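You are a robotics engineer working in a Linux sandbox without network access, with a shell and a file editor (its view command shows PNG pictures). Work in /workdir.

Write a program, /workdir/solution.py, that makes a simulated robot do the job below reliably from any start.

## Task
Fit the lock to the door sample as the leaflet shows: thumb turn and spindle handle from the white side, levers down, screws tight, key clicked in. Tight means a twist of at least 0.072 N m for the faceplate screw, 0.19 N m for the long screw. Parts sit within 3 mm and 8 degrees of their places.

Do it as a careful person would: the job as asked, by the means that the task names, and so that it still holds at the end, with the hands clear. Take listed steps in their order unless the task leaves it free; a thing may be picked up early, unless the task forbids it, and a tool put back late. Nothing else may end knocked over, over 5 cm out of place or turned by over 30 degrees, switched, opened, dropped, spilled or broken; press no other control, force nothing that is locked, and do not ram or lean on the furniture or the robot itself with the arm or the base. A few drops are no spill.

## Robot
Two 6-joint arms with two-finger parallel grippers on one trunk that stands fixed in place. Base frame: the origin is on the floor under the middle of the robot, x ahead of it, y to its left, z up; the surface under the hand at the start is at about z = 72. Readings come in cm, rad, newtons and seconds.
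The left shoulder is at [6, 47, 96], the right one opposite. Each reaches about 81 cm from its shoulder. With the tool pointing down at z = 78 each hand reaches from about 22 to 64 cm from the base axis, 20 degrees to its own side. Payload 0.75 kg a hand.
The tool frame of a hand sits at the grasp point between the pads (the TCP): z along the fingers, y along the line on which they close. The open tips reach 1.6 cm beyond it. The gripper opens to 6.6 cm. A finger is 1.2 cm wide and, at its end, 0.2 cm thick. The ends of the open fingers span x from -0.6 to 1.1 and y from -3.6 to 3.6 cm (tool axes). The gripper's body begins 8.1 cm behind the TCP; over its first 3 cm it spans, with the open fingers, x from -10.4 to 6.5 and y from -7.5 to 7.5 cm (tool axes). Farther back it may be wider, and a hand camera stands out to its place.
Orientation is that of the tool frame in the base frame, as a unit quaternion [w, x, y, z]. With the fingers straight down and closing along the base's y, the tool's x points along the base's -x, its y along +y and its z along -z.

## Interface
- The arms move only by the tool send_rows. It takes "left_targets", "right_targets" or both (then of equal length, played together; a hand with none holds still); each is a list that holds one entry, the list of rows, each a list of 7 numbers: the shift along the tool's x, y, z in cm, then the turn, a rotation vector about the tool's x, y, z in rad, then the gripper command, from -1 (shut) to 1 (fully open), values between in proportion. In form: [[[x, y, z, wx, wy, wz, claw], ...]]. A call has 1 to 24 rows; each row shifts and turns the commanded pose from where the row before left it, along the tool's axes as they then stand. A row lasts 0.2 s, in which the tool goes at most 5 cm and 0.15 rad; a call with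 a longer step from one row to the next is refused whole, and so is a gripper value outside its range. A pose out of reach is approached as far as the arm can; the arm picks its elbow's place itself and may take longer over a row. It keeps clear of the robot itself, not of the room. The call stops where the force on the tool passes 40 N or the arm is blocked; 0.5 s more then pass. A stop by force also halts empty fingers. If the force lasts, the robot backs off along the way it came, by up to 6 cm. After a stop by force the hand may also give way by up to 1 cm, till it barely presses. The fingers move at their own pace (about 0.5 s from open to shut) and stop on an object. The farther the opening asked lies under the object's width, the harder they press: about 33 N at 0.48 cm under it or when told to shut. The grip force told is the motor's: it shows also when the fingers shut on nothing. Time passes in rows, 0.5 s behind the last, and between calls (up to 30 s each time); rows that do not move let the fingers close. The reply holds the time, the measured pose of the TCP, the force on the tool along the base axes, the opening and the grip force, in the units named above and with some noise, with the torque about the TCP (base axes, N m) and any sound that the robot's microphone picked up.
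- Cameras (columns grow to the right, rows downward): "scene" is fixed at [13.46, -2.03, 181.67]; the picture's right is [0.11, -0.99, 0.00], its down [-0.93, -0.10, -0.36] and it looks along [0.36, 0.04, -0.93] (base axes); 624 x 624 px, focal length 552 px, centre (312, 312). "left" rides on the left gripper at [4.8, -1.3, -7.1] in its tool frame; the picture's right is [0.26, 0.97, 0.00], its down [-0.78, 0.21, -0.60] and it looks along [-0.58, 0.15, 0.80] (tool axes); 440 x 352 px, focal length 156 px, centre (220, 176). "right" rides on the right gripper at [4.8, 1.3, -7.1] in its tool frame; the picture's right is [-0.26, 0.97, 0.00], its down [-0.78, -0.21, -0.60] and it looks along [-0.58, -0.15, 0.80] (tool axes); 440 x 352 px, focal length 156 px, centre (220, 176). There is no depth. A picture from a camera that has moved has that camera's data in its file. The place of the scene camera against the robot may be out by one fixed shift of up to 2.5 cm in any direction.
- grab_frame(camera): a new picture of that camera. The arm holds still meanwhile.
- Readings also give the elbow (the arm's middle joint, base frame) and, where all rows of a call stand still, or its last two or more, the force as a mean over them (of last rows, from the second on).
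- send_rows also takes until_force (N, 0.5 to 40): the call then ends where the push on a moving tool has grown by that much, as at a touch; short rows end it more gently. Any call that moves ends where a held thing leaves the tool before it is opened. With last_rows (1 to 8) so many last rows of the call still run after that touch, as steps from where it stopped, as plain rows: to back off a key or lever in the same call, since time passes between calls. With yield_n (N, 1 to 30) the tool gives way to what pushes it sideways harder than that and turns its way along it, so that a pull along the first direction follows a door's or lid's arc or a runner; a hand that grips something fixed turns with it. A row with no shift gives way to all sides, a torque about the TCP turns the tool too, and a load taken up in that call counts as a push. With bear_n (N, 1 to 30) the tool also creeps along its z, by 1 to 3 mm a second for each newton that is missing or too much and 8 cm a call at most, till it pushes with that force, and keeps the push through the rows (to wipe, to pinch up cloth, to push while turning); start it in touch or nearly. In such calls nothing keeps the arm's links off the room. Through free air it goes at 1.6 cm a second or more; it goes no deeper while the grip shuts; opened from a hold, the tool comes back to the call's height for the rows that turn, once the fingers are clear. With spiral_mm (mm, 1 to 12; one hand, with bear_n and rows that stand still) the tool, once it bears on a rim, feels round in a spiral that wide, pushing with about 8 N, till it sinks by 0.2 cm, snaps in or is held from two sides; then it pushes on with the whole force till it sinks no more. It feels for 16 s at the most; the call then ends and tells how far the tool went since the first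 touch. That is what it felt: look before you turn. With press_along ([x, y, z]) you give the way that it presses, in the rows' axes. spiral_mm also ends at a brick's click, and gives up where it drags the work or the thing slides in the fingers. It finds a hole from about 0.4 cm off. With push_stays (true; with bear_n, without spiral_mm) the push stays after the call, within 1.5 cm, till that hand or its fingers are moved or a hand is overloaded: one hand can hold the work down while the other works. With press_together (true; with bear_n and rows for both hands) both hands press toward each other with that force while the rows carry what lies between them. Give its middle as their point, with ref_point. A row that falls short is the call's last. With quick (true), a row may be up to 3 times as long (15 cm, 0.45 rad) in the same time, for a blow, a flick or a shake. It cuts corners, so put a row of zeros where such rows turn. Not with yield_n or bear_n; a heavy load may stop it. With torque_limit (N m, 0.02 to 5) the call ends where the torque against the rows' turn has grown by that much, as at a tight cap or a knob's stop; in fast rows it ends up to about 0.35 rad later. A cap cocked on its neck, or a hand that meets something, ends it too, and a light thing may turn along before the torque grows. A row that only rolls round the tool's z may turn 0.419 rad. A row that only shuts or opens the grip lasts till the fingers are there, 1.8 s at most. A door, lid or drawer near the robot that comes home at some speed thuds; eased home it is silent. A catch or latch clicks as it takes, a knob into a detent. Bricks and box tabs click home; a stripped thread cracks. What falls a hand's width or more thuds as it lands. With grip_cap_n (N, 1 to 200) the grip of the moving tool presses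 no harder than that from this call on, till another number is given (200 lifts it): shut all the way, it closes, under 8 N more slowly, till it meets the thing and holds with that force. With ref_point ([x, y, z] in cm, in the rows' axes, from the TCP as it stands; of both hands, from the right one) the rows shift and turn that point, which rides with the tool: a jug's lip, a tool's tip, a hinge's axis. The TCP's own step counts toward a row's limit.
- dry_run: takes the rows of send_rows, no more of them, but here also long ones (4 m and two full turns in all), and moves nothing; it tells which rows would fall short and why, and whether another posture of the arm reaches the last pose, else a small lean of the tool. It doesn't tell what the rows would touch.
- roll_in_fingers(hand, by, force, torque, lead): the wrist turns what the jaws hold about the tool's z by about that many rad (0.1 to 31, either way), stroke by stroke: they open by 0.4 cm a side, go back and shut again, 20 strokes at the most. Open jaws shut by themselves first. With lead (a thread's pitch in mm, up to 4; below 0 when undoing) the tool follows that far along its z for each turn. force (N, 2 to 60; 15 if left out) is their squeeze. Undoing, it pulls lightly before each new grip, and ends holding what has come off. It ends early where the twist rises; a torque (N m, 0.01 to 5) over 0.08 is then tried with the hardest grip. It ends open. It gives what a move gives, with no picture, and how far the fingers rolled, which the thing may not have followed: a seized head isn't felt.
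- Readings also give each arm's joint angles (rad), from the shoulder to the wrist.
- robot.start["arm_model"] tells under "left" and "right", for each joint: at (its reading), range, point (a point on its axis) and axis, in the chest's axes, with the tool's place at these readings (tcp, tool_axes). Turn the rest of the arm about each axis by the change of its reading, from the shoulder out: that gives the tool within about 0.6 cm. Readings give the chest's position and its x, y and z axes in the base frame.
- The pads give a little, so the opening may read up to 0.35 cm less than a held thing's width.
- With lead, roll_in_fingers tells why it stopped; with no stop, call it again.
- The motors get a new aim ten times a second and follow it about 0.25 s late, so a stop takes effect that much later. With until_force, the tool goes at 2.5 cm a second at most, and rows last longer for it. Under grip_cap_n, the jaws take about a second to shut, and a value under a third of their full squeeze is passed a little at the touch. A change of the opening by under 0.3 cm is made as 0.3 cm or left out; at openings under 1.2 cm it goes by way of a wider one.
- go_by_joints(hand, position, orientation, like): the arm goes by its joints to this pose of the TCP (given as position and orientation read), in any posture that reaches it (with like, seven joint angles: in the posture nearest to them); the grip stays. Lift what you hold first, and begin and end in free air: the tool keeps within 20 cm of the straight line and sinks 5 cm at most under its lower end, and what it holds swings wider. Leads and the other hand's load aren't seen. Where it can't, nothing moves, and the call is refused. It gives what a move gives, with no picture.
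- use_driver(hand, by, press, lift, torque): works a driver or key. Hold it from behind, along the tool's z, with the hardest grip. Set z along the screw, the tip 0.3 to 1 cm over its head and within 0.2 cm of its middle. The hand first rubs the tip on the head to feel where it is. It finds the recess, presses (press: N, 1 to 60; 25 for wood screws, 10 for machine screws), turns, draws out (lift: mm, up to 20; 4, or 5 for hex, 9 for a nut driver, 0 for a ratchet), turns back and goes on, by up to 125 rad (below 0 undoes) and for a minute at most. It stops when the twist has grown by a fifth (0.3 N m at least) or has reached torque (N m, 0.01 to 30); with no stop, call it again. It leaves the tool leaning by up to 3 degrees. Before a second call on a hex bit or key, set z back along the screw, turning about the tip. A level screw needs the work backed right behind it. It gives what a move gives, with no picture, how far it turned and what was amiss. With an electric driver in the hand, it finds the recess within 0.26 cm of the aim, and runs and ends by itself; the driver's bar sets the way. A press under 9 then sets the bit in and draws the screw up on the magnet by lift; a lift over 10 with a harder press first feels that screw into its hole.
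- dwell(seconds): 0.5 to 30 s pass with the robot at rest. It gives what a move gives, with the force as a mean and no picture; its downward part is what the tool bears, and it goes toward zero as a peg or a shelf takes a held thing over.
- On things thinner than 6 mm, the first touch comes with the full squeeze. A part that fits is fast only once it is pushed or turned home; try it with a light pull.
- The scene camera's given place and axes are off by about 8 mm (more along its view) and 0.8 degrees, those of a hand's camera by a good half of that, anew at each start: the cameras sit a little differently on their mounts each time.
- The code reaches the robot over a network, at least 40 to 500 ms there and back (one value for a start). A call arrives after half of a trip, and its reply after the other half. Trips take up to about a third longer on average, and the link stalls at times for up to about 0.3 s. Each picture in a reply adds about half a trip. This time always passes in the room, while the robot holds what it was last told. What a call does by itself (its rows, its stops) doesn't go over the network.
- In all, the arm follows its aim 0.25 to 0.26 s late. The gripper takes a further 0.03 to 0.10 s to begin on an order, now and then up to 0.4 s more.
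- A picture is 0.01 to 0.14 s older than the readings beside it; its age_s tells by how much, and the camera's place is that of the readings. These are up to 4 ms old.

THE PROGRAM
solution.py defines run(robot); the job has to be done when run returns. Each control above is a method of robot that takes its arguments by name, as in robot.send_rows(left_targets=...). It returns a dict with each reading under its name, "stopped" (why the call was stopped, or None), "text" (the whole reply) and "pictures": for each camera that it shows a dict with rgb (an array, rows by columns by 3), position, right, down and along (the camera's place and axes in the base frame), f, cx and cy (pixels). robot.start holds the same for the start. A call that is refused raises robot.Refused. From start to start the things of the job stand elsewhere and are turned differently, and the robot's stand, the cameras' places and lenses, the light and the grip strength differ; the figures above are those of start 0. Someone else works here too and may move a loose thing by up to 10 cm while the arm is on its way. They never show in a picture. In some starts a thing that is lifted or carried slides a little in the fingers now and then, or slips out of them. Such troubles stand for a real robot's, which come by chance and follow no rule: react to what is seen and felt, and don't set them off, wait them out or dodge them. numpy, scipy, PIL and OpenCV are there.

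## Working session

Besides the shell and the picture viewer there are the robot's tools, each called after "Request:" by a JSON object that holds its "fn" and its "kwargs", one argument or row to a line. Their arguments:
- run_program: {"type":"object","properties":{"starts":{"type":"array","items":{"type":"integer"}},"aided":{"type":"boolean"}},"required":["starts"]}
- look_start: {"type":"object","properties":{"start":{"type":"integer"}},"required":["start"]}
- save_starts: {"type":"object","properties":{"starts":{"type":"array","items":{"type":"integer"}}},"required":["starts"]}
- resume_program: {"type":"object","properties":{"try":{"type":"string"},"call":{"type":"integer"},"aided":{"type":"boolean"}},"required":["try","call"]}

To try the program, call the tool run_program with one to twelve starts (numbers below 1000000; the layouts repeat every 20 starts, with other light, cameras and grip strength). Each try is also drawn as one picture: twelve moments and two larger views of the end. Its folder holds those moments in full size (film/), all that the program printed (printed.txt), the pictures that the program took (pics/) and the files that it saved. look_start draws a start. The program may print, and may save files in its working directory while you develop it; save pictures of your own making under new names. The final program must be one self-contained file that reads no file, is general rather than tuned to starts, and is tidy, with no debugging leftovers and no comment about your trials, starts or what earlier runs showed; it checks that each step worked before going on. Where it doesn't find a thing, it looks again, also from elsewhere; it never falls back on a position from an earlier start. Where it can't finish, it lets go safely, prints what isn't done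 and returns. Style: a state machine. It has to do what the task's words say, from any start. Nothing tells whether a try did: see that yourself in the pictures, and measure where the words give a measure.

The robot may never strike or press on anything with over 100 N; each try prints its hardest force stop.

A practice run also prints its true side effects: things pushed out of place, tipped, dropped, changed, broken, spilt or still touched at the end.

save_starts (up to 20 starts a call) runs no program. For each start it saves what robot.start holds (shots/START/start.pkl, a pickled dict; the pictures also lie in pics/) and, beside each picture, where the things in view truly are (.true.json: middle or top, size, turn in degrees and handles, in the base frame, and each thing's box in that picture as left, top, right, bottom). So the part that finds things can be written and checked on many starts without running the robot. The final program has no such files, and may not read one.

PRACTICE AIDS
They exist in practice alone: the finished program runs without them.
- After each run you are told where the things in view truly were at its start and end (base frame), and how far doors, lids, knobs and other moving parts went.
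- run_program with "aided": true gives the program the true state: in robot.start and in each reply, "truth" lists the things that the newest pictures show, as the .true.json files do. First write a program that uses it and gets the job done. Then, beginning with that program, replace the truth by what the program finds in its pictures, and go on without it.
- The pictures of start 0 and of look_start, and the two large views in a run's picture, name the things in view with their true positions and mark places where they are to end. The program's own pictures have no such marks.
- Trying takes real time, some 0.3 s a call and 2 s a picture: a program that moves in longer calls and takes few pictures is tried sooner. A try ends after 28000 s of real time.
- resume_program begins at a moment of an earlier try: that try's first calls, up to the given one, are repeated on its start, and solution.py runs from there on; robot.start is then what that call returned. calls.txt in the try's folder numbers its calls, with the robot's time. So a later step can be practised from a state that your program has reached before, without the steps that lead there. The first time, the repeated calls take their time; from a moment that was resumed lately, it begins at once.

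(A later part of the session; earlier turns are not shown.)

```bash
cd /workdir && ls && wc -l src/* && cat src/10_geometry.py src/20_shape.py src/30_models.py
```

```text
bot.py
cylP.pkl
dev.py
e0.py
e1.py
e2.py
e3.py
ed.py
fs.py
hooks.py
kin.py
lay.py
ld.py
lg.sh
main.py
mdl.py
mk.py
mont.py
o1.txt
o2.txt
old
p.py
pics
runs
sheet.py
shots
solution.py
src
start0
t_a.py
t_b.py
t_d.py
t_f.py
t_h.py
t_p.py
t_q.py
t_r.py
t_s.py
t_x.py
v
    95 src/10_geometry.py
   151 src/20_shape.py
   201 src/30_models.py
   246 src/40_vision.py
    78 src/45_search.py
   134 src/50_scene.py
    82 src/55_kinematics.py
   400 src/58_arm.py
   183 src/60_grasps.py
   221 src/70_job.py
   260 src/80_steps.py
  2051 total
import cv2
import numpy as np
from scipy.sparse.csgraph import dijkstra
from scipy.spatial.distance import cdist
from scipy.spatial.transform import Rotation
from scipy.special import erfcx

# ----------------------------------------------------------------------------
# Geometry. Lengths are in cm, poses are 4 x 4 matrices.
# ----------------------------------------------------------------------------

X, Y, Z = np.eye(3)
DEG = np.pi / 180
BENCH = 72.0


def unit(v):
    v = np.asarray(v, float)
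    return v / np.maximum(np.linalg.norm(v, axis=-1, keepdims=True), 1e-9)


def turn(vector):
    """The rotation matrix of a rotation vector."""
    return cv2.Rodrigues(np.array(vector, float))[0]


def turn_vector(matrix):
    return Rotation.from_matrix(matrix).as_rotvec()


def pose(position=(0, 0, 0), rotation=None):
    result = np.eye(4)
    result[:3, 3] = position
    if rotation is not None:
        result[:3, :3] = rotation
    return result


def inverse(p):
    return pose(-p[:3, :3].T @ p[:3, 3], p[:3, :3].T)


def place(p, points):
    """Points carried by a pose, or by each of an array of poses."""
    shift = p[:3, 3] if p.ndim == 2 else p[..., None, :3, 3]
    return np.asarray(points, float) @ np.swapaxes(p[..., :3, :3], -1, -2) + shift


def axes(z, x):
    """The rotation whose z is along z and whose x is as near to x as that allows."""
    z = unit(z)
    x = unit(np.asarray(x, float) - z * np.dot(x, z))
    return np.column_stack([x, np.cross(z, x), z])


def nudged(p, step):
    """The pose shifted by step[:3] and turned about its own origin by step[3:]."""
    return pose(p[:3, 3] + step[:3], turn(step[3:]) @ p[:3, :3])


def shifted(p, shift):
    return pose(p[:3, 3] + shift, p[:3, :3])


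def difference(a, b):
    """The step that takes pose b to pose a."""
    return np.r_[a[:3, 3] - b[:3, 3], turn_vector(a[:3, :3] @ b[:3, :3].T)]


def between(a, b, share):
    return nudged(a, share * difference(b, a))


def heading(p):
    return np.arctan2(p[1, 0], p[0, 0])


def cross_matrix(v):
    return np.array([[0, -v[2], v[1]], [v[2], 0, -v[0]], [-v[1], v[0], 0]])


def carry(lever):
    """Maps a step at one point of a body to the step at the point `lever` away."""
    result = np.eye(6)
    result[:3, 3:] = -cross_matrix(lever)
    return result


def doubt(shift, angle, rotation=None, lever=(0, 0, 0)):
    """Covariance of a step: cm and degrees along given axes, at `lever` from the pivot."""
    basis = np.diag(np.r_[np.ones(3) * shift, np.ones(3) * angle * DEG] + 1e-5)
    if rotation is not None:
        basis = np.kron(np.eye(2), rotation) @ basis
    basis = carry(lever) @ basis
    return basis @ basis.T


# ----------------------------------------------------------------------------
# Shapes: the edges that a camera sees of a thing, and the solids that hide them.
# ----------------------------------------------------------------------------

# What changes across an edge, from inside to outside, in (light, red - blue, red - green).
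ANY, DARK, GREY, WARM, RED, BRIGHT = range(6)
CUES = np.array([[0, 0, 0], [1, 0, 0], [0, 1, 0], [0, -1, 0], [0, 0, -1], [-1, 0, 0]], np.float32)


class Shape:
    STEP = 0.2
    LEAST = 0.5     # the share of its edges that a picture must show

    def __init__(self):
        self.marks = np.zeros((0, 18))   # point, tangent, two face normals, outward, cue, weight, length
        self.rods = np.zeros((0, 17))    # centre, tangent, two face normals, radius, taper, cue, weight, length
        self.solids = []                 # (pose, half sizes, is it round about its z)

    def mark(self, points, tangents, faces, outward, cue, weight, length):
        rows = np.zeros((len(points), 18))
        for i, part in enumerate((points, tangents, faces[0], faces[1], outward)):
            rows[:, 3 * i:3 * i + 3] = part
        rows[:, 15:] = cue, weight, length
        self.marks = np.vstack([self.marks, rows])

    def spaced(self, a, b):
        a, b = np.array(a, float), np.array(b, float)
        length = np.linalg.norm(b - a)
        count = max(2, int(length / self.STEP + 0.3))
        return a + (np.arange(count)[:, None] + 0.5) / count * (b - a), unit(b - a), length / count

    def edge(self, a, b, face, other, cue=ANY, weight=1.0):
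        """A straight edge between two faces."""
        points, tangent, length = self.spaced(a, b)
        self.mark(points, tangent, (face, other), unit(np.add(face, other)), cue, weight, length)

    def border(self, a, b, face, outward, cue=ANY, weight=1.0):
        """A straight border of a patch or hole that lies in a face."""
        points, tangent, length = self.spaced(a, b)
        self.mark(points, tangent, (face, face), outward, cue, weight, length)

    def outline(self, corners, face, cue=ANY, weight=1.0, closed=True):
        corners = np.array(corners, float)
        for a, b in list(zip(corners, np.roll(corners, -1, 0)))[:None if closed else -1]:
            outward = unit(np.cross(b - a, face))
            self.border(a, b, face, outward * np.sign(outward @ (a - corners.mean(0))), cue, weight)

    def ring(self, centre, face, radius, cue=DARK, weight=1.0, rim=False, arc=np.pi):
        """A round hole in a face or, with rim, the rim of a round end; arc counts from x."""
        frame = axes(face, X if abs(face[0]) < 0.9 else Y)
        count = max(12, int(2 * arc * radius / self.STEP * 1.5))
        angles = ((np.arange(count) + 0.5) / count * 2 - 1) * arc
        outward = np.outer(np.cos(angles), frame[:, 0]) + np.outer(np.sin(angles), frame[:, 1])
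        self.mark(np.add(centre, radius * outward), np.cross(face, outward),
                  (face, outward if rim else face), unit(outward + face) if rim else outward,
                  cue, weight, 2 * arc * radius / count)

    def box(self, low, high):
        low, high = np.minimum(low, high), np.maximum(low, high)
        self.solids.append((pose((low + high) / 2), (high - low) / 2, False))

    def block(self, low, high, cue=ANY, weight=1.0, without=(), rounding=0.0):
        """A box with its edges, but for those of the faces whose normals are in `without`."""
        low, high = np.minimum(low, high), np.maximum(low, high)
        self.box(low + 0.3 * rounding, high - 0.3 * rounding)
        low, high = low + rounding, high - rounding
        for along in range(3):
            i, j = (along + 1) % 3, (along + 2) % 3
            for si, sj in ((-1, -1), (-1, 1), (1, -1), (1, 1)):
                faces = si * np.eye(3)[i], sj * np.eye(3)[j]
                if any(face @ normal > 0.5 for face in faces for normal in without):
                    continue
                a = np.where(faces[0] + faces[1] > 0, high, low)
                b = np.where(np.eye(3)[along] > 0, high, a)
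                if rounding:
                    self.rod(a, b, rounding, cue, weight, faces)
                else:
                    self.edge(a, b, *faces, cue, weight)

    def rod(self, a, b, radius, cue=ANY, weight=1.0, faces=None, taper=0.0):
        """A round bar or cone, or a rounded edge between two faces; its outline depends on the view."""
        points, tangent, length = self.spaced(a, b)
        rows = np.zeros((len(points), 17))
        rows[:, :3], rows[:, 3:6], rows[:, 13:] = points, tangent, (taper, cue, weight, length)
        rows[:, 12] = radius + taper * (points - a) @ tangent
        rows[:, 6:12] = np.ravel(faces) if faces else 0
        self.rods = np.vstack([self.rods, rows])
        if not faces:
            frame = axes(tangent, X if abs(tangent[0]) < 0.9 else Y)
            half = np.array([radius, radius, length * len(points) / 2])
            self.solids.append((pose(points.mean(0), frame), half, True))

    def joined(self, other, where):
        """This shape together with another that sits at a pose in it."""
        result, marks, rods = Shape(), other.marks.copy(), other.rods.copy()
        for rows, vectors in ((marks, 5), (rods, 4)):
            for i in range(vectors):
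                rows[:, 3 * i:3 * i + 3] = rows[:, 3 * i:3 * i + 3] @ where[:3, :3].T
            rows[:, :3] += where[:3, 3]
        result.marks, result.rods = np.vstack([self.marks, marks]), np.vstack([self.rods, rods])
        result.solids = self.solids + other.solids_at(where)
        return result

    def solids_at(self, where):
        return [(where @ frame, half, is_round) for frame, half, is_round in self.solids]

    def balls(self, where):
        """Small balls (x, y, z, radius) along the edges."""
        rows = np.vstack([np.column_stack([self.marks[:, :3], np.full(len(self.marks), 0.1)]), self.rods[:, [0, 1, 2, 12]]])
        rows = rows[np.argsort(-np.linalg.norm(rows[:, :3] - rows[:, :3].mean(0), axis=1))]
        rows = rows[np.unique(np.round(rows[:, :3] / 2.2), axis=0, return_index=True)[1]]
        return np.column_stack([place(where, rows[:, :3]), rows[:, 3]])

    def edges_from(self, eye):
        """Rows of point, tangent, outward, cue, weight, length; and which of them face the eye."""
        m, r = self.marks, self.rods
        view = unit(eye - m[:, :3])
        one, two = (view * m[:, 6:9]).sum(1), (view * m[:, 9:12]).sum(1)
        flat = (m[:, 6:9] == m[:, 9:12]).all(1)
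        crease = ~flat & (np.minimum(one, two) > 0.05)
        rows = [np.column_stack([m[:, :6], m[:, 12:15], np.where(crease, ANY, m[:, 15]),
                                 m[:, 16] * np.where(crease, 0.4, 1.0), m[:, 17]])]
        facing = [np.maximum(one, two) > np.where(flat, 0.2, 0.03)]
        across = eye - r[:, :3]
        across -= r[:, 3:6] * (across * r[:, 3:6]).sum(1, keepdims=True)
        lean = np.minimum(r[:, 12:13] / (np.linalg.norm(across, axis=1, keepdims=True) + 1e-9), 1.0)
        for side in (-1, 1):
            outward = lean * unit(across) + side * np.sqrt(1 - lean ** 2) * np.cross(r[:, 3:6], unit(across))
            rows.append(np.column_stack([r[:, :3] + r[:, 12:13] * outward, r[:, 3:6] + r[:, 13:14] * outward, outward, r[:, 14:]]))
            within = np.minimum((outward * r[:, 6:9]).sum(1), (outward * r[:, 9:12]).sum(1)) >= 0
            facing.append(within & (lean[:, 0] < 0.8))
        return np.vstack(rows), np.concatenate(facing)


def hidden(eye, points, solids, inset=0.02):
    """Which of the points lie behind one of the solids."""
    result = np.zeros(len(points), bool)
    for frame, half, is_round in solids:
        half = half - inset
        start = (eye - frame[:3, 3]) @ frame[:3, :3]
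        ray = (points - eye) @ frame[:3, :3] + 1e-12
        first, last = (-half - start) / ray, (half - start) / ray
        enter, leave = np.minimum(first, last).max(1), np.maximum(first, last).min(1)
        if is_round:
            a, b = (ray[:, :2] ** 2).sum(1), ray[:, :2] @ start[:2]
            root = np.sqrt(np.maximum(b * b - a * (start[:2] @ start[:2] - half[0] ** 2), 0))
            enter, leave = np.maximum(enter, (-b - root) / a), np.minimum(leave, (root - b) / a)
        result |= np.maximum(enter, 0) < np.minimum(leave, 1)
    return result


# ----------------------------------------------------------------------------
# The things of the job.
# ----------------------------------------------------------------------------

DOOR_TOP, PLATE_FACE, HOLE_HEIGHT, PROUD = 18.5, 2.92, 13.5, 0.9
PILOT_X, LONG_SCREW_X, SPINDLE_X, CYLINDER_X = 10.1, -5.2, 3.5, -3.5
NECK, BEND, LEVER, TUBE, SPINDLE = 4.65, 1.38, 10.85, 0.95, 7.6
FINGERTIP = np.array([0.35, 0, 1.1])


def door_shape(lock_in=False):
    """Origin under the middle of the base; y to the white side, x to the spindle's end."""
    s, floor = Shape(), DOOR_TOP - 0.3
    s.block((-14.5, -8.5, 0), (14.5, 8.5, 1.9), DARK, 0.5, without=[-Z])
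    s.block((-13.52, -1.97, 1.9), (13.52, 1.97, floor), without=[Z])
    if not lock_in:
        s.outline([(-11.62, -1.2, DOOR_TOP), (11.62, -1.2, DOOR_TOP),
                   (11.62, 1.2, DOOR_TOP), (-11.62, 1.2, DOOR_TOP)], Z, ANY, 0.5)
        s.outline([(-7.66, -0.8, floor), (7.66, -0.8, floor), (7.66, 0.8, floor), (-7.66, 0.8, floor)], Z, DARK)
    for side in (-1, 1):
        face = side * PLATE_FACE
        s.edge((-13.52, side * 1.97, DOOR_TOP), (13.52, side * 1.97, DOOR_TOP), Z, side * Y)
        s.edge((side * 13.52, -1.97, DOOR_TOP), (side * 13.52, 1.97, DOOR_TOP), Z, side * X)
        s.box((-13.52, side * 1.2, floor), (13.52, side * 1.97, DOOR_TOP))
        s.box((side * 11.62, -1.97, floor), (side * 13.52, 1.97, DOOR_TOP))
        s.box((-8.5, side * 1.97, 11.5), (7.5, face, 15.5))
        s.outline([(-8.5, face, 11.5), (7.5, face, 11.5), (7.5, face, 15.5), (-8.5, face, 15.5)], side * Y)
        s.ring((SPINDLE_X, face, HOLE_HEIGHT), side * Y, 0.7, DARK, 2)
        s.ring((CYLINDER_X, face, HOLE_HEIGHT), side * Y, 0.93, DARK, 2, arc=2.4)
        s.outline([(-4.2, face, 12.91), (-6.08, face, 12.91), (-6.08, face, 14.09), (-4.2, face, 14.09)],
                  side * Y, DARK, 2, closed=False)
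        if not lock_in:
            s.ring((side * PILOT_X, 0, floor), Z, 0.25, DARK, 2)
    return s


def lock_shape():
    """Origin in the middle of the faceplate's top; x to the latch."""
    s = Shape()
    s.box((-11.5, -1.11, -0.3), (11.5, 1.11, 0))
    s.outline([(-11.5, -1.11, 0), (11.5, -1.11, 0), (11.5, 1.11, 0), (-11.5, 1.11, 0)], Z)
    s.ring((LONG_SCREW_X, 0, 0), Z, 0.25, DARK, 2)
    s.block((-2.12, -0.41, 0), (1.37, 0.41, 1.96), WARM, 2)
    slope = unit(Z - 1.2 * Y)
    s.edge((4.2, 0.45, 1.17), (6.8, 0.45, 1.17), Y, slope, WARM)
    s.border((4.2, -0.49, 0), (6.8, -0.49, 0), slope, -Y, WARM)
    s.border((4.2, 0.45, 0), (6.8, 0.45, 0), Y, -Z, WARM)
    s.box((4.2, -0.05, 0), (6.8, 0.45, 0.5))
    s.box((4.2, 0.35, 0), (6.8, 0.45, 1))
    for side, x in ((-1, 4.2), (1, 6.8)):
        s.ring((side * PILOT_X, 0, 0), Z, 0.285, DARK, 3)
        s.edge((x, -0.49, 0), (x, 0.45, 1.17), slope, side * X, WARM)
        s.edge((x, 0.45, 0), (x, 0.45, 1.17), Y, side * X, WARM)
    s.block((-7.5, -0.65, -7.4), (7.5, 0.65, -0.3), without=[Z])
    return s


def cylinder_shape():
    """Origin on the barrel's axis beside the screw hole; y to the thumb turn, x away from the tail."""
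    s = Shape()
    s.STEP = 0.12
    s.rod((0, -2.99, 0), (0, 3.12, 0), 0.8, WARM)
    s.ring((0, -2.99, 0), -Y, 0.8, WARM, rim=True, arc=2.5)
    s.block((-2.48, -2.7, -0.465), (-0.6, 2.98, 0.465), WARM, without=[X, -Y])
    s.block((-2.43, -2.99, -0.44), (-0.65, -2.7, 0.44), WARM, without=[X, Y])
    s.ring((-1.725, 0, 0.465), Z, 0.375, DARK, 2)
    s.outline([(-0.48, -3, -0.15), (0.48, -3, -0.15), (0.48, -3, 0.15), (-0.48, -3, 0.15)], -Y, DARK, 2)
    s.border((-0.69, -2.7, 0.47), (-0.69, 3.0, 0.47), unit(Z - 0.5 * X), X, ANY, 0.7)
    s.rod((0, 3.12, 0), (0, 3.74, 0), 1.25, GREY, 0.5)
    s.ring((0, 3.12, 0), -Y, 1.25, GREY, 0.5, rim=True)
    s.ring((0, 3.74, 0), Y, 1.25, GREY, 0.5, rim=True)
    s.block((-1.47, 3.77, -0.49), (1.47, 5.93, 0.49), GREY, 0.4, [-Y], rounding=0.2)
    return s


def key_shape():
    """Origin at the shoulder; y along the blade, z across its flat."""
    s = Shape()
    s.STEP = 0.1
    s.block((-1.25, -2.9, -0.37), (1.25, -0.27, 0.37), RED, rounding=0.2)
    s.box((-0.44, -0.27, -0.11), (0.44, 2.6, 0.11))
    for z in (-0.11, 0.11):
        s.outline([(-0.44, 0.1, z), (-0.44, 2.6, z), (0.44, 2.6, z), (0.44, 0.1, z)], np.sign(z) * Z, GREY, 1.5, False)
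    return s


def driver_shape():
    """Origin at the bit's tip; z up the body, x away from the end of the bar that stands out."""
    s = Shape()
    s.block((-2.1, -2.1, 11.15), (2.1, 2.1, 22), WARM, 0.5, rounding=0.7)
    s.rod((0, 0, 9.4), (0, 0, 11.15), 1.4, DARK)
    s.rod((0, 0, 8.6), (0, 0, 9.4), 0.63, DARK, taper=0.96)
    s.ring((0, 0, 9.4), -Z, 1.4, DARK, 0.5, rim=True)
    s.ring((0, 0, 8.6), -Z, 0.63, DARK, rim=True)
    s.rod((0, 0, 0.8), (0, 0, 8.6), 0.32)
    s.rod((0, 0, 0), (0, 0, 0.8), 0.08, ANY, 3, taper=0.275)
    s.ring((0, 0, 0), -Z, 0.08, ANY, 3, rim=True)
    for y in (-2.11, 2.11):
        s.outline([(-1.3, y, 12.6), (1.3, y, 12.6), (1.3, y, 19), (-1.3, y, 19)], np.sign(y) * Y, DARK, 0.5)
    s.block((-3.0, -0.39, 9.78), (-1.35, 0.39, 10.64), RED, 0.5, without=[X])
    return s


def screw_shape(length):
    """Origin on top of the head; z up."""
    s = Shape()
    s.STEP, s.length = 0.1, length
    s.ring((0, 0, 0), Z, 0.415, ANY, 3)
    s.rod((0, 0, -0.35), (0, 0, 0), 0.415)
    s.rod((0, 0, 0.05 - length), (0, 0, -0.35), 0.225, ANY, 2)
    s.ring((0, 0, -length), -Z, 0.21, ANY, 1, rim=True)
    return s


def handle_shape(spindle):
    """Origin at the neck's free end; y along the neck to the bend, the lever along -z."""
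    s = Shape()
    path = [(0, NECK + BEND * (np.sin(a) - 1), BEND * (np.cos(a) - 1)) for a in np.linspace(0, np.pi / 2, 4)]
    for a, b in zip([(0, 0, 0), *path], [*path, (0, NECK, -LEVER)]):
        s.rod(a, b, TUBE)
    s.ring((0, 0, 0), -Y, TUBE, ANY, 2, rim=True)
    s.ring((0, NECK, -LEVER), -Z, TUBE, ANY, 2, rim=True)
    if spindle:
        s.block((-0.35, -SPINDLE, -0.35), (0.35, 0, 0.35), without=[Y])
    return s


def block_shape(low, high, weight=0.3):
    s = Shape()
    s.block(low, high, ANY, weight, without=[-Z])
    return s


def tool_block_shape():
    s = block_shape((-3.5, -5.25, 0), (3.5, 5.25, 7))
    s.ring((0, 0, 7), Z, 0.52, DARK, 3)
    return s


def leaflet_shape():
    """Origin under the middle of its foot; the board leans back along x."""
    s = Shape()
    s.STEP, low, high = 0.8, np.array([-9.65, 0, 0.2]), np.array([5.3, 0, 26.5])
    face = unit(np.cross(high - low, Y))
    s.outline([low - 21 * Y, low + 21 * Y, high + 21 * Y, high - 21 * Y], face, BRIGHT)
    s.solids.append((pose((low + high) / 2 - face, axes(face, Y)), np.array([21, 15.1, 1]), False))
    return s


def rest_shape(plate, pedestal):
    """A plate on the bench with a pedestal 2 cm high; each is given by two corners."""
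    s = block_shape((*plate[0], 0), (*plate[1], 0.5))
    s.box((*pedestal[0], 0.5), (*pedestal[1], 2))
    return s


def finger_shape(opening):
    """The edges of the fingers that their own camera sees, in the tool's frame."""
    s = Shape()
    s.STEP = 0.1
    for side in (-1, 1):
        def inner(x, z):
            return np.array([x, side * (opening / 2 + 0.105 * (1.6 - z)), z])

        face = unit([0, -side, -0.105])
        s.border(inner(-0.1, 1.62), inner(0.81, 1.62), face, Z, DARK, 2)
        s.border(inner(-0.1, 1.62), inner(-2.56, -5), face, -X, DARK)
        s.border(inner(1.07, -4.27), inner(1.97, -5.22), face, -X, DARK)
        s.border(inner(0.8, -5.51), inner(1.7, -5.51), face, Z, DARK)
        s.border(inner(0.92, -3.5), inner(1.07, -4.27), face, -X, DARK)
        s.border((0.81, side * (opening / 2 + 0.39), 1.62), (1.59, side * (opening / 2 + 1.91), -2.08), X, side * Y, DARK)
        for x in (-1.2, 0.02, 1.23):
            s.ring(inner(x, -6.14), face, 0.1, DARK, 0.5)
    return s


def finger_hull(opening, side):
    corners = np.array([(0.8, 0, 1.6), (-0.2, 0, 1.6), (0.8, 0.35, 1.6), (2.9, 0.7, -5), (2.9, 2.3, -5), (-2.6, 0.7, -5),
                        (2.5, 0.7, -6.5), (2.5, 2.3, -6.5), (-3, 0.7, -6.9), (-3, 2.3, -6.9)])
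    return (corners + Y * opening / 2) * [1, side, 1]


def hand_balls():
    """Balls that fill out the shut gripper: centres, their shifts for each cm of opening, and radii."""
    finger = [((0.15, 0.6), 0.27, 1.35, 0.32), ((-0.1, 0.62), 0.55, 0.45, 0.47), ((-0.35, 0.7), 0.85, -0.7, 0.62),
              ((-0.75, 0.85), 1.2, -2.2, 0.82), ((-1.3, 0, 1.3), 1.4, -4, 0.95), ((-1.7, 1.5), 1.7, -6.2, 1.4)]
    fingers = [(x, side * y, z, r, side / 2) for xs, y, z, r in finger for x in xs for side in (-1, 1)]
    body = [(x, y, -9.7, 1.9, 0) for x in (-2.2, 0, 2.2) for y in (-6, -3, 0, 3, 6)]
    body += [(5, y, -8.3, 1.8, 0) for y in (-1.2, 1.2)] + [(-8.2, y, -10.3, 2.6, 0) for y in (-1.2, 1.2)]
    balls = np.array(fingers + body + [(-4, 0, -13, 2.5, 0), (0, 0, -14, 3.5, 0), (0, 0, -19, 4, 0)])
    return balls[:, :3], np.outer(balls[:, 4], Y), balls[:, 3]


HAND_CENTRES, HAND_SHIFTS, HAND_RADII = hand_balls()


def hands(tools, openings):
    """The centres of the gripper's balls at tool poses and openings."""
    return place(tools, HAND_CENTRES + np.multiply.outer(openings, HAND_SHIFTS))
```

```bash
cd /workdir && cat src/40_vision.py src/45_search.py src/50_scene.py
```

```text
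# ----------------------------------------------------------------------------
# Vision: fitting shapes to the edges of a picture.
# ----------------------------------------------------------------------------

def sharp(slope, around):
    """What is left of a slope beyond that around it: much of an outline, little of a gleam or shadow."""
    return 1.4 * (slope - np.clip(around, np.minimum(slope, 0), np.maximum(slope, 0)))


class Picture:
    """A picture, the pose of its camera, and the part of it that the fingers leave free."""
    TURNS, SPREADS = 16, (15, 9, 5, 3, 1)

    def __init__(self, data, camera):
        self.rgb = np.asarray(data["rgb"], np.float32)
        self.camera = camera
        self.f, self.centre = data["f"], np.array([data["cx"], data["cy"]]) - 0.5
        self.free = np.ones(self.rgb.shape[:2], bool)
        red, green, blue = np.moveaxis(self.rgb, 2, 0)
        light = (red + green + blue) / 3
        self.gain = 130 / (cv2.GaussianBlur(light, (0, 0), 5) + 40)
        self.channels = cv2.GaussianBlur(np.dstack([light, 1.2 * (red - blue), 1.2 * (red - green)]), (0, 0), 0.6)
        smooth = cv2.GaussianBlur(self.channels, (0, 0), 0.7)
        slopes = [cv2.Sobel(smooth, cv2.CV_32F, dx, 1 - dx, scale=0.125) * self.gain[..., None] for dx in (1, 0)]
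        self.slopes = [sharp(slope, cv2.GaussianBlur(slope, (0, 0), 2)) for slope in slopes]
        self.maps = np.zeros((len(CUES) * self.TURNS, len(self.SPREADS), *self.free.shape), np.uint8)
        self.mapped = set()

    @property
    def eye(self):
        return self.camera[:3, 3]

    def project(self, points):
        local = (points - self.eye) @ self.camera[:3, :3]
        depth = np.maximum(local[..., 2], 0.3)
        return self.centre + self.f * local[..., :2] / depth[..., None], depth

    def ray(self, pixel):
        return self.camera[:3, :3] @ np.r_[(np.asarray(pixel) - self.centre) / self.f, 1.0]

    def shows(self, pixels, border=3):
        height, width = self.free.shape
        u, v = np.round(pixels[..., 0]).astype(int), np.round(pixels[..., 1]).astype(int)
        inside = (u >= border) & (u < width - border) & (v >= border) & (v < height - border)
        return inside & self.free[np.clip(v, 0, height - 1), np.clip(u, 0, width - 1)]

    def cover(self, points, margin):
        """Marks the hull of the points as hidden."""
        blind = np.zeros(self.free.shape, np.uint8)
        cv2.fillConvexPoly(blind, cv2.convexHull(self.project(points)[0].astype(np.int32)), 1)
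        self.free &= cv2.dilate(blind, np.ones((2 * margin + 1,) * 2, np.uint8)) == 0

    @staticmethod
    def strength(slope, cue):
        """How much a slope across an edge looks like the expected one, from 0 to 1."""
        size = np.sqrt((slope ** 2).sum(-1))
        signed = np.maximum(1.2 * (slope * CUES[cue]).sum(-1), 0.3 * size)
        return np.where(cue == ANY, size, signed)

    def edge_maps(self, kinds):
        """For kinds of edge, by cue and direction: how near such an edge is, at several spreads."""
        for kind in set(kinds) - self.mapped:
            cue, sector = divmod(kind, self.TURNS)
            c, s = np.cos(2 * np.pi * sector / self.TURNS), np.sin(2 * np.pi * sector / self.TURNS)
            across = self.slopes[0] * np.float32(c) + self.slopes[1] * np.float32(s)
            along = self.slopes[1] * np.float32(c) - self.slopes[0] * np.float32(s)
            value = self.strength(across, cue) - np.sqrt((along ** 2).sum(-1)) - 1
            value = np.maximum(value, 0).astype(np.float32)
            peak = cv2.dilate(value, np.ones((3, 3), np.uint8))
            value = value / (peak + 5) * value / (peak + 1e-3)
            value[~self.free] = value[[0, -1]] = value[:, [0, -1]] = 0.25
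            for level, spread in enumerate(self.SPREADS):
                wide = cv2.dilate(value, np.ones((2 * (spread // 2) + 1,) * 2, np.uint8))
                self.maps[kind, level] = 255 * cv2.blur(wide, (spread | 1,) * 2)
            self.mapped.add(kind)
        return self.maps

    def likeness(self, kinds, level, pixels):
        """How near each row of pixels lies to edges of their kinds, from 0 to 1."""
        u, v = np.moveaxis(np.clip(pixels + 0.5, 0, np.array(self.free.shape[::-1]) - 1).astype(np.int32), -1, 0)
        return self.edge_maps(kinds)[kinds, level, v, u].mean(-1) / 255


class Sighting:
    """The edge points that a picture should show of a shape at a pose."""

    def __init__(self, picture, shape, where, solids=(), framed=True):
        self.picture, self.origin = picture, where[:3, 3]
        rotation = where[:3, :3]
        rows, keep = shape.edges_from(place(inverse(where), picture.eye))
        points = place(where, rows[:, :3])
        pixels, depth = picture.project(points)
        keep &= (depth > 1.5) & (picture.shows(pixels) | (not framed))
        keep[keep] = ~hidden(picture.eye, points[keep], shape.solids_at(where) + list(solids))
        self.index = np.flatnonzero(keep)
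        rows, self.points, self.pixels = rows[keep], points[keep], pixels[keep]
        ahead = (np.eye(3)[:2] * picture.f - (self.pixels - picture.centre)[..., None] * Z) / depth[keep, None, None]
        ahead = ahead @ picture.camera[:3, :3].T
        self.flow = np.concatenate([ahead, np.cross((self.points - self.origin)[:, None], ahead)], 2)
        tangent = np.einsum("nij,nj->ni", ahead, rows[:, 3:6] @ rotation.T)
        outward = np.einsum("nij,nj->ni", ahead, rows[:, 6:9] @ rotation.T)
        self.normals = unit(tangent[:, ::-1] * [1, -1])
        self.normals[(self.normals * outward).sum(1) < 0] *= -1
        self.cues = rows[:, 9].astype(int)
        self.weights = rows[:, 10] * np.minimum(np.linalg.norm(tangent, axis=1) * rows[:, 11] / 3, 1.5)
        self.across = np.einsum("ni,nij->nj", self.normals, self.flow)

    def sample(self, count):
        """So many of the points, chosen by weight, and their kinds of edge."""
        share = np.cumsum(self.weights) / self.weights.sum()
        chosen = np.searchsorted(share, (np.arange(count) + 0.5) / count)
        angles = np.arctan2(self.normals[chosen, 1], self.normals[chosen, 0])
        sectors = np.round(angles / (2 * np.pi) * Picture.TURNS).astype(int) % Picture.TURNS
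        sectors = np.where(self.cues[chosen] == ANY, sectors % (Picture.TURNS // 2), sectors)
        return chosen, self.cues[chosen] * Picture.TURNS + sectors

    def sweep(self, shifts, grain, count):
        """For each shift in the room, how well it lays the points on edges to within the grain."""
        if not len(self.points):
            return np.zeros(len(shifts))
        chosen, kinds = self.sample(count)
        spread = grain * self.picture.f / self.picture.project(self.points.mean(0))[1]
        level = np.abs(np.log(np.array(Picture.SPREADS) / spread)).argmin()
        return self.picture.likeness(kinds, level, self.picture.project(self.points[chosen] + shifts[:, None])[0])

    def search(self, covariance, rng, count=3):
        """The steps within the covariance that best lay the points on edges, best first."""
        chosen, kinds = self.sample(200)
        flow, across = self.flow[chosen].reshape(-1, 6), self.across[chosen]
        prior, metric = np.linalg.inv(covariance), across.T @ across / len(across)
        steps = np.vstack([np.zeros(6), rng.normal(size=(5000, 6)) @ np.linalg.cholesky(covariance).T * 1.2])
        reach = np.sqrt(np.trace(metric @ covariance))
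        for level, spread in enumerate(Picture.SPREADS):
            if spread > 2 * reach + 3:
                continue
            for _ in range(2):
                pixels = self.pixels[chosen] + (steps @ flow.T).reshape(len(steps), -1, 2)
                score = self.picture.likeness(kinds, level, pixels) - 0.002 * ((steps @ prior) * steps).sum(1)
                best = self.distinct(steps[np.argsort(-score)[:600]], metric, 0.3 * spread, 100)
                scatter = np.linalg.cholesky(np.linalg.inv(prior * 4 + metric * 6 / (0.5 * spread + 0.5) ** 2))
                steps = np.vstack([best, np.repeat(best, 2000 // len(best), 0)])
                steps[len(best):] += rng.normal(size=(len(steps) - len(best), 6)) @ scatter.T
        return self.distinct(best, metric, 1.5, count)

    @staticmethod
    def distinct(steps, metric, apart, count):
        """The first steps that differ from each other by so many pixels."""
        inner = steps @ metric @ steps.T
        near = np.diag(inner)[:, None] + np.diag(inner) - 2 * inner < apart ** 2
        left, taken = np.ones(len(steps), bool), []
        while left.any() and len(taken) < count:
            taken.append(left.argmax())
            left &= ~near[taken[-1]]
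        return steps[taken]

    def measure(self, reach):
        """For each point: how far off the nearest fitting edge is, in pixels, and how clear."""
        offsets = np.arange(-reach - 3, reach + 3.01, 0.5)
        line = self.pixels[:, None] + offsets[:, None] * self.normals[:, None]
        side = (self.normals[:, ::-1] * [1, -1])[:, None]
        profile = sum(cv2.remap(self.picture.channels, (line + k * side).astype(np.float32), None, cv2.INTER_CUBIC,
                                borderMode=cv2.BORDER_REPLICATE) for k in (-1, 0, 1)) / 3
        u, v = np.round(self.pixels).astype(int).T
        slope = (profile[:, 2:] - profile[:, :-2]) * self.picture.gain[v, u, None, None]
        value = Picture.strength(0.75 * sharp(slope[:, 4:-4], (slope[:, :-8] + slope[:, 8:]) / 2), self.cues[:, None])
        before, here, after = value[:, :-2], value[:, 1:-1], value[:, 2:]
        offsets = offsets[6:-6]
        merit = np.where((here > before) & (here >= after), here, 0) * np.exp(-0.5 * (offsets / (0.6 * reach)) ** 2)
        rows, best = np.arange(len(value)), merit.argmax(1)
        before, here, after = before[rows, best], here[rows, best], after[rows, best]
        offset = offsets[best] + np.clip(0.25 * (after - before) / (2 * here - before - after + 1e-6), -0.3, 0.3)
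        clarity = np.where(merit[rows, best] > 0, here ** 2 / (here ** 2 + 36), 0)
        return offset, clarity


class Fit:
    """Where each picture shows a shape, how surely, and the share of its edges that they show there."""

    def __init__(self, poses, covariance, support=0.0, extent=0.0):
        self.poses, self.covariance, self.support, self.extent = poses, covariance, support, extent

    def steps(self, guess):
        return np.concatenate([difference(where, guess) for where in self.poses])


class Fitting:
    """The search for a shape in pictures of one moment. Each has its own pose of the shape, as its
    camera may be off; the covariance of the steps from the guess to these poses ties them together."""

    def __init__(self, pictures, solids, shape, guess, covariance):
        self.pictures, self.solids, self.shape, self.guess = pictures, solids, shape, guess
        self.start, self.prior = Fit([guess] * len(pictures), covariance), np.linalg.inv(covariance)
        self.rng = np.random.default_rng(0)

    def sighting(self, fit, i):
        return Sighting(self.pictures[i], self.shape, fit.poses[i], self.solids[i])

    def merit(self, fit):
        step = fit.steps(self.guess)
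        return fit.support - 0.003 * step @ self.prior @ step / len(self.pictures)

    def refine(self, fit, step, used):
        """Moves a fit by a step and draws it onto the nearest edges of the pictures that are used."""
        for reach in (4, 3, 2, 2):
            fit = Fit([nudged(*pair) for pair in zip(fit.poses, step.reshape(-1, 6))], fit.covariance)
            sightings = [(i, self.sighting(fit, i)) for i in used]
            sightings = [(i, sighting) for i, sighting in sightings if sighting.weights.sum() > 3]
            if not sightings:
                return self.start
            offset, clarity = np.hstack([sighting.measure(reach) for _, sighting in sightings])
            weights = np.hstack([sighting.weights for _, sighting in sightings])
            across = np.vstack([np.kron(np.eye(len(fit.poses))[i], sighting.across) for i, sighting in sightings])
            step, back = 0 * step, -fit.steps(self.guess)
            for scale in (0.5, 0.35, 0.25, 0.25):
                agreement = 1 / (1 + ((offset - across @ step) / (scale * reach)) ** 2)
                weighted = across.T * (weights * clarity * agreement)
                covariance = np.linalg.inv(weighted @ across + self.prior)
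                step = covariance @ (weighted @ offset + self.prior @ back)
        found = clarity * np.exp(-0.5 * ((offset - across @ step) / 0.8) ** 2)
        return Fit([nudged(*pair) for pair in zip(fit.poses, step.reshape(-1, 6))], covariance,
                   np.average(found, weights=weights), weights.sum())

    def leads(self, fit, i, covariance, count):
        """Steps from a fit, within the covariance, that lay the shape on edges of one picture."""
        sighting, own = self.sighting(fit, i), slice(6 * i, 6 * i + 6)
        if sighting.weights.sum() <= 3:
            return []
        steps = sighting.search(covariance[own, own], self.rng, count)
        return steps @ np.linalg.solve(covariance[own, own], covariance[own])

    def best(self):
        every, still = range(len(self.pictures)), np.zeros(len(self.prior))
        fits = [self.refine(self.start, still, every)]
        for i in every:
            for step in self.leads(self.start, i, self.start.covariance, 3):
                fit = self.refine(self.start, step, [i])
                for j in set(every) - {i}:
                    fit = self.refine(fit, next(iter(self.leads(fit, j, 2 * fit.covariance, 1)), still), every)
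                fits.append(fit)
        best = max(fits, key=self.merit)
        for i in every:
            if np.abs(self.sighting(best, i).across @ difference(best.poses[i], self.guess)).max(initial=0) > 6:
                fits += [self.refine(best, step, every) for step in self.leads(best, i, 0.1 * self.start.covariance, 3)]
        return max(fits, key=self.merit)


# ----------------------------------------------------------------------------
# Search: where on the bench a shape stands, from pictures of the whole bench.
# ----------------------------------------------------------------------------

def lattice(low, high, step):
    xs, ys = (np.arange(a, b + step / 2, step) for a, b in zip(low, high))
    return np.stack([*np.meshgrid(xs, ys, indexing="ij"), np.zeros((len(xs), len(ys)))], 2)


class Search:
    """Tries a shape in one stance, a pose over the bench's level, at all places and headings."""
    TILE, HEADINGS = 15, 30

    def __init__(self, pictures, solids, shape, stance):
        self.pictures, self.solids, self.shape = pictures, solids, shape
        points = shape.balls(stance)[:, :3]
        middle = (points.min(0) + points.max(0)) / 2
        self.stance, self.height = shifted(stance, [-middle[0], -middle[1], BENCH]), BENCH + middle[2]
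        self.step = np.clip(np.linalg.norm((points - middle)[:, :2], axis=1).max() / 7, 0.7, 2)

    def at(self, point, angle):
        return pose(point, turn(angle * Z)) @ self.stance

    def worth(self, points):
        """How much each picture tells about each place."""
        middles, rows = points + self.height * Z, []
        for picture in self.pictures:
            pixels, _ = picture.project(middles)
            shown = picture.shows(pixels, 8) & ~hidden(picture.eye, middles, self.solids)
            rows.append(shown * np.minimum(35 / np.linalg.norm(middles - picture.eye, axis=1), 1.3) ** 2)
        return np.where(rows > 0.3 * np.max(rows, 0), rows, 0)

    def scores(self, points, angles, worth, grain, count):
        """The likeness at each heading and place, for places that lie close together."""
        total, middle = np.zeros((len(angles), len(points))), points.mean(0)
        for picture, weights in zip(self.pictures, worth):
            shown = weights > 0
            for row, angle in zip(total, angles if shown.any() else ()):
                sighting = Sighting(picture, self.shape, self.at(middle, angle), framed=False)
                row[shown] += weights[shown] * sighting.sweep(points[shown] - middle, grain, count)
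        return total / (worth.sum(0) + 0.15)

    def leads(self, low, high, count):
        """The places and headings within an area that stand out most from those around them."""
        grid, angles = lattice(low, high, self.step), np.arange(self.HEADINGS) * 2 * np.pi / self.HEADINGS
        points = grid.reshape(-1, 3)
        worth, scores = self.worth(points), np.zeros((len(angles), len(points)))
        tiles = ((points - points[0]) // self.TILE) @ [100, 1, 0]
        for tile in np.unique(tiles):
            own = tiles == tile
            scores[:, own] = self.scores(points[own], angles, worth[:, own], 1.2 * self.step, 48)
        usual = cv2.GaussianBlur(scores.mean(0).reshape(grid.shape[:2]), (0, 0), 3).ravel()
        merit = scores.max(0) - 0.7 * usual
        for _ in range(count):
            best = merit.argmax()
            yield points[best], angles[scores[:, best].argmax()]
            near = np.linalg.norm(points - points[best], axis=1) < 2.5 * self.step
            alike = np.cos(angles - angles[scores[:, best].argmax()]) > 0.8
            scores[np.ix_(alike, near)] = 0
            merit = scores.max(0) - 0.7 * usual

    def refine(self, point, angle):
        """The best pose near to a lead, and how much it stands out."""
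        worth, usual = self.worth(point[None]), None
        for step in (0.4 * self.step, 0.15 * self.step):
            points = point + step * lattice((-3, -3), (3, 3), 1).reshape(-1, 3)
            angles = angle + step / self.step * 0.15 * np.arange(-3, 4)
            scores = self.scores(points, angles, np.tile(worth, len(points)), max(1.5 * step, 0.45), 150)
            turned, moved = np.unravel_index(scores.argmax(), scores.shape)
            point, angle = points[moved], angles[turned]
        around = point + lattice((-3, -3), (3, 3), 1).reshape(-1, 3)
        usual = self.scores(around, [angle], np.tile(worth, len(around)), 0.45, 150).mean()
        return scores.max() - 0.7 * usual, self.at(point, angle)

    def finds(self, low, high, count=12):
        return [self.refine(*lead) for lead in self.leads(low, high, count)]


# ----------------------------------------------------------------------------
# The scene: a tree of frames whose errors one Kalman filter keeps track of.
# ----------------------------------------------------------------------------

def both(rotation):
    return np.kron(np.eye(2), rotation)


class Frame:
    """A pose relative to a parent frame; its error is a step in the parent's axes."""

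    def __init__(self, scene, parent, local, covariance):
        self.scene, self.parent, self.local = scene, parent, local
        self.slot = scene.enrol(self, covariance)

    @property
    def pose(self):
        return self.local if self.parent is None else self.parent.pose @ self.local

    def inherited(self, parent):
        """The parent's axes, and how the errors of the scene move this frame by way of that parent."""
        if parent is None:
            return np.eye(3), np.zeros((6, len(self.scene.covariance)))
        above = parent.pose
        return above[:3, :3], carry(self.pose[:3, 3] - above[:3, 3]) @ parent.effect()

    def own_effect(self):
        return np.eye(6)

    def effect(self, against=None):
        """How the errors of the scene move this frame, in base axes; or move it against another."""
        rotation, result = self.inherited(self.parent)
        result[:, self.slot] += both(rotation) @ self.own_effect()
        return result if against is None else result - self.inherited(against)[1]

    def spread(self, against=None):
        effect = self.effect(against)
        return effect @ self.scene.covariance @ effect.T

    def correct(self, step):
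        self.local = nudged(self.local, step)

    def loosen(self, covariance):
        """Adds doubt, given in the frame's own axes."""
        turned = both(self.local[:3, :3])
        self.scene.covariance[self.slot, self.slot] += turned @ covariance @ turned.T

    def reset(self, parent, local, covariance):
        """Forgets all that was known of the frame."""
        self.parent, self.local = parent, local
        self.scene.covariance[self.slot] = self.scene.covariance[:, self.slot] = 0
        self.loosen(covariance)

    def hand_to(self, parent):
        """From now on the frame moves with another parent."""
        rotation, inherited = self.inherited(parent)
        change = np.eye(len(self.scene.covariance))
        change[self.slot] = both(rotation.T) @ (self.effect() - inherited)
        self.scene.covariance = change @ self.scene.covariance @ change.T
        self.local, self.parent = self.pose if parent is None else inverse(parent.pose) @ self.pose, parent


class Thing(Frame):
    """A frame with a shape. Its play is how it may shift unnoticed, as a covariance in its own axes."""

    def __init__(self, scene, name, shape):
        super().__init__(scene, None, np.eye(4), doubt(0, 0))
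        self.name, self.shape, self.known, self.play = name, shape, False, None

    def outline(self, count=24):
        points = self.shape.balls(self.pose)[:, :3]
        return points[::max(1, len(points) // count)]

    def solids(self):
        return self.shape.solids_at(self.pose) if self.known else []


class Scene:
    def __init__(self):
        self.frames, self.arms, self.covariance, self.clicks = [], [], np.zeros((0, 0)), 0

    def enrol(self, frame, covariance):
        slot = slice(len(self.covariance), len(self.covariance) + 6)
        self.covariance = np.pad(self.covariance, (0, 6))
        self.covariance[slot, slot] = covariance
        self.frames.append(frame)
        return slot

    def solids(self, without=()):
        return [solid for frame in self.frames if isinstance(frame, Thing) and frame not in without
                for solid in frame.solids()]

    def update(self, effect, prior, step, posterior):
        """Takes in that the errors' effect, which had the prior, is now this step with the posterior."""
        gain = self.covariance @ effect.T @ np.linalg.inv(prior)
        self.covariance -= gain @ (prior - posterior) @ gain.T
        self.covariance = (self.covariance + self.covariance.T) / 2
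        for frame in self.frames:
            frame.correct(gain[frame.slot] @ step)

    def tie(self, frame, against, where, covariance):
        """Takes in that a frame lies at a pose, as seen from another, within a covariance in base axes."""
        effect = frame.effect(against)
        spread = effect @ self.covariance @ effect.T
        self.update(effect, spread + covariance, difference(where, frame.pose), np.zeros((6, 6)))

    def fit(self, views, thing, extra=np.zeros((6, 6))):
        """Fits a thing to the arms' pictures near to where it is believed to be; returns also the prior."""
        effect = np.vstack([thing.effect(arm.camera) for arm in views])
        spread = (effect @ self.covariance @ effect.T + np.kron(np.eye(len(views)), doubt(0.015, 0.08))
                  + np.tile(extra, (len(views), len(views))))
        for arm, picture in views.items():
            picture.camera = arm.camera.pose
        solids = [self.solids(without=[thing]) + arm.other.solids() for arm in views]
        return Fitting(list(views.values()), solids, thing.shape, thing.pose, spread).best(), effect, spread

    def sight(self, views, thing):
        """Learns from a picture of one arm or both where a thing is, also if it has shifted;
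        tells whether they showed it."""
        fit, effect, spread = self.fit(views, thing)
        if thing.play is not None and fit.support < 0.78:
            turned = both(thing.pose[:3, :3])
            shift, _, wider = self.fit(views, thing, turned @ thing.play @ turned.T)
            step = shift.steps(thing.pose)
            rarity = min(0.07 + 0.02 * step @ np.linalg.solve(wider, step), 0.2)
            if shift.support > max(fit.support + rarity, thing.shape.LEAST):
                thing.loosen(thing.play)
                fit, spread = shift, wider
        seen = fit.support >= thing.shape.LEAST and fit.extent >= 8
        if seen:
            self.update(effect, spread, fit.steps(thing.pose), fit.covariance)
        return seen
```

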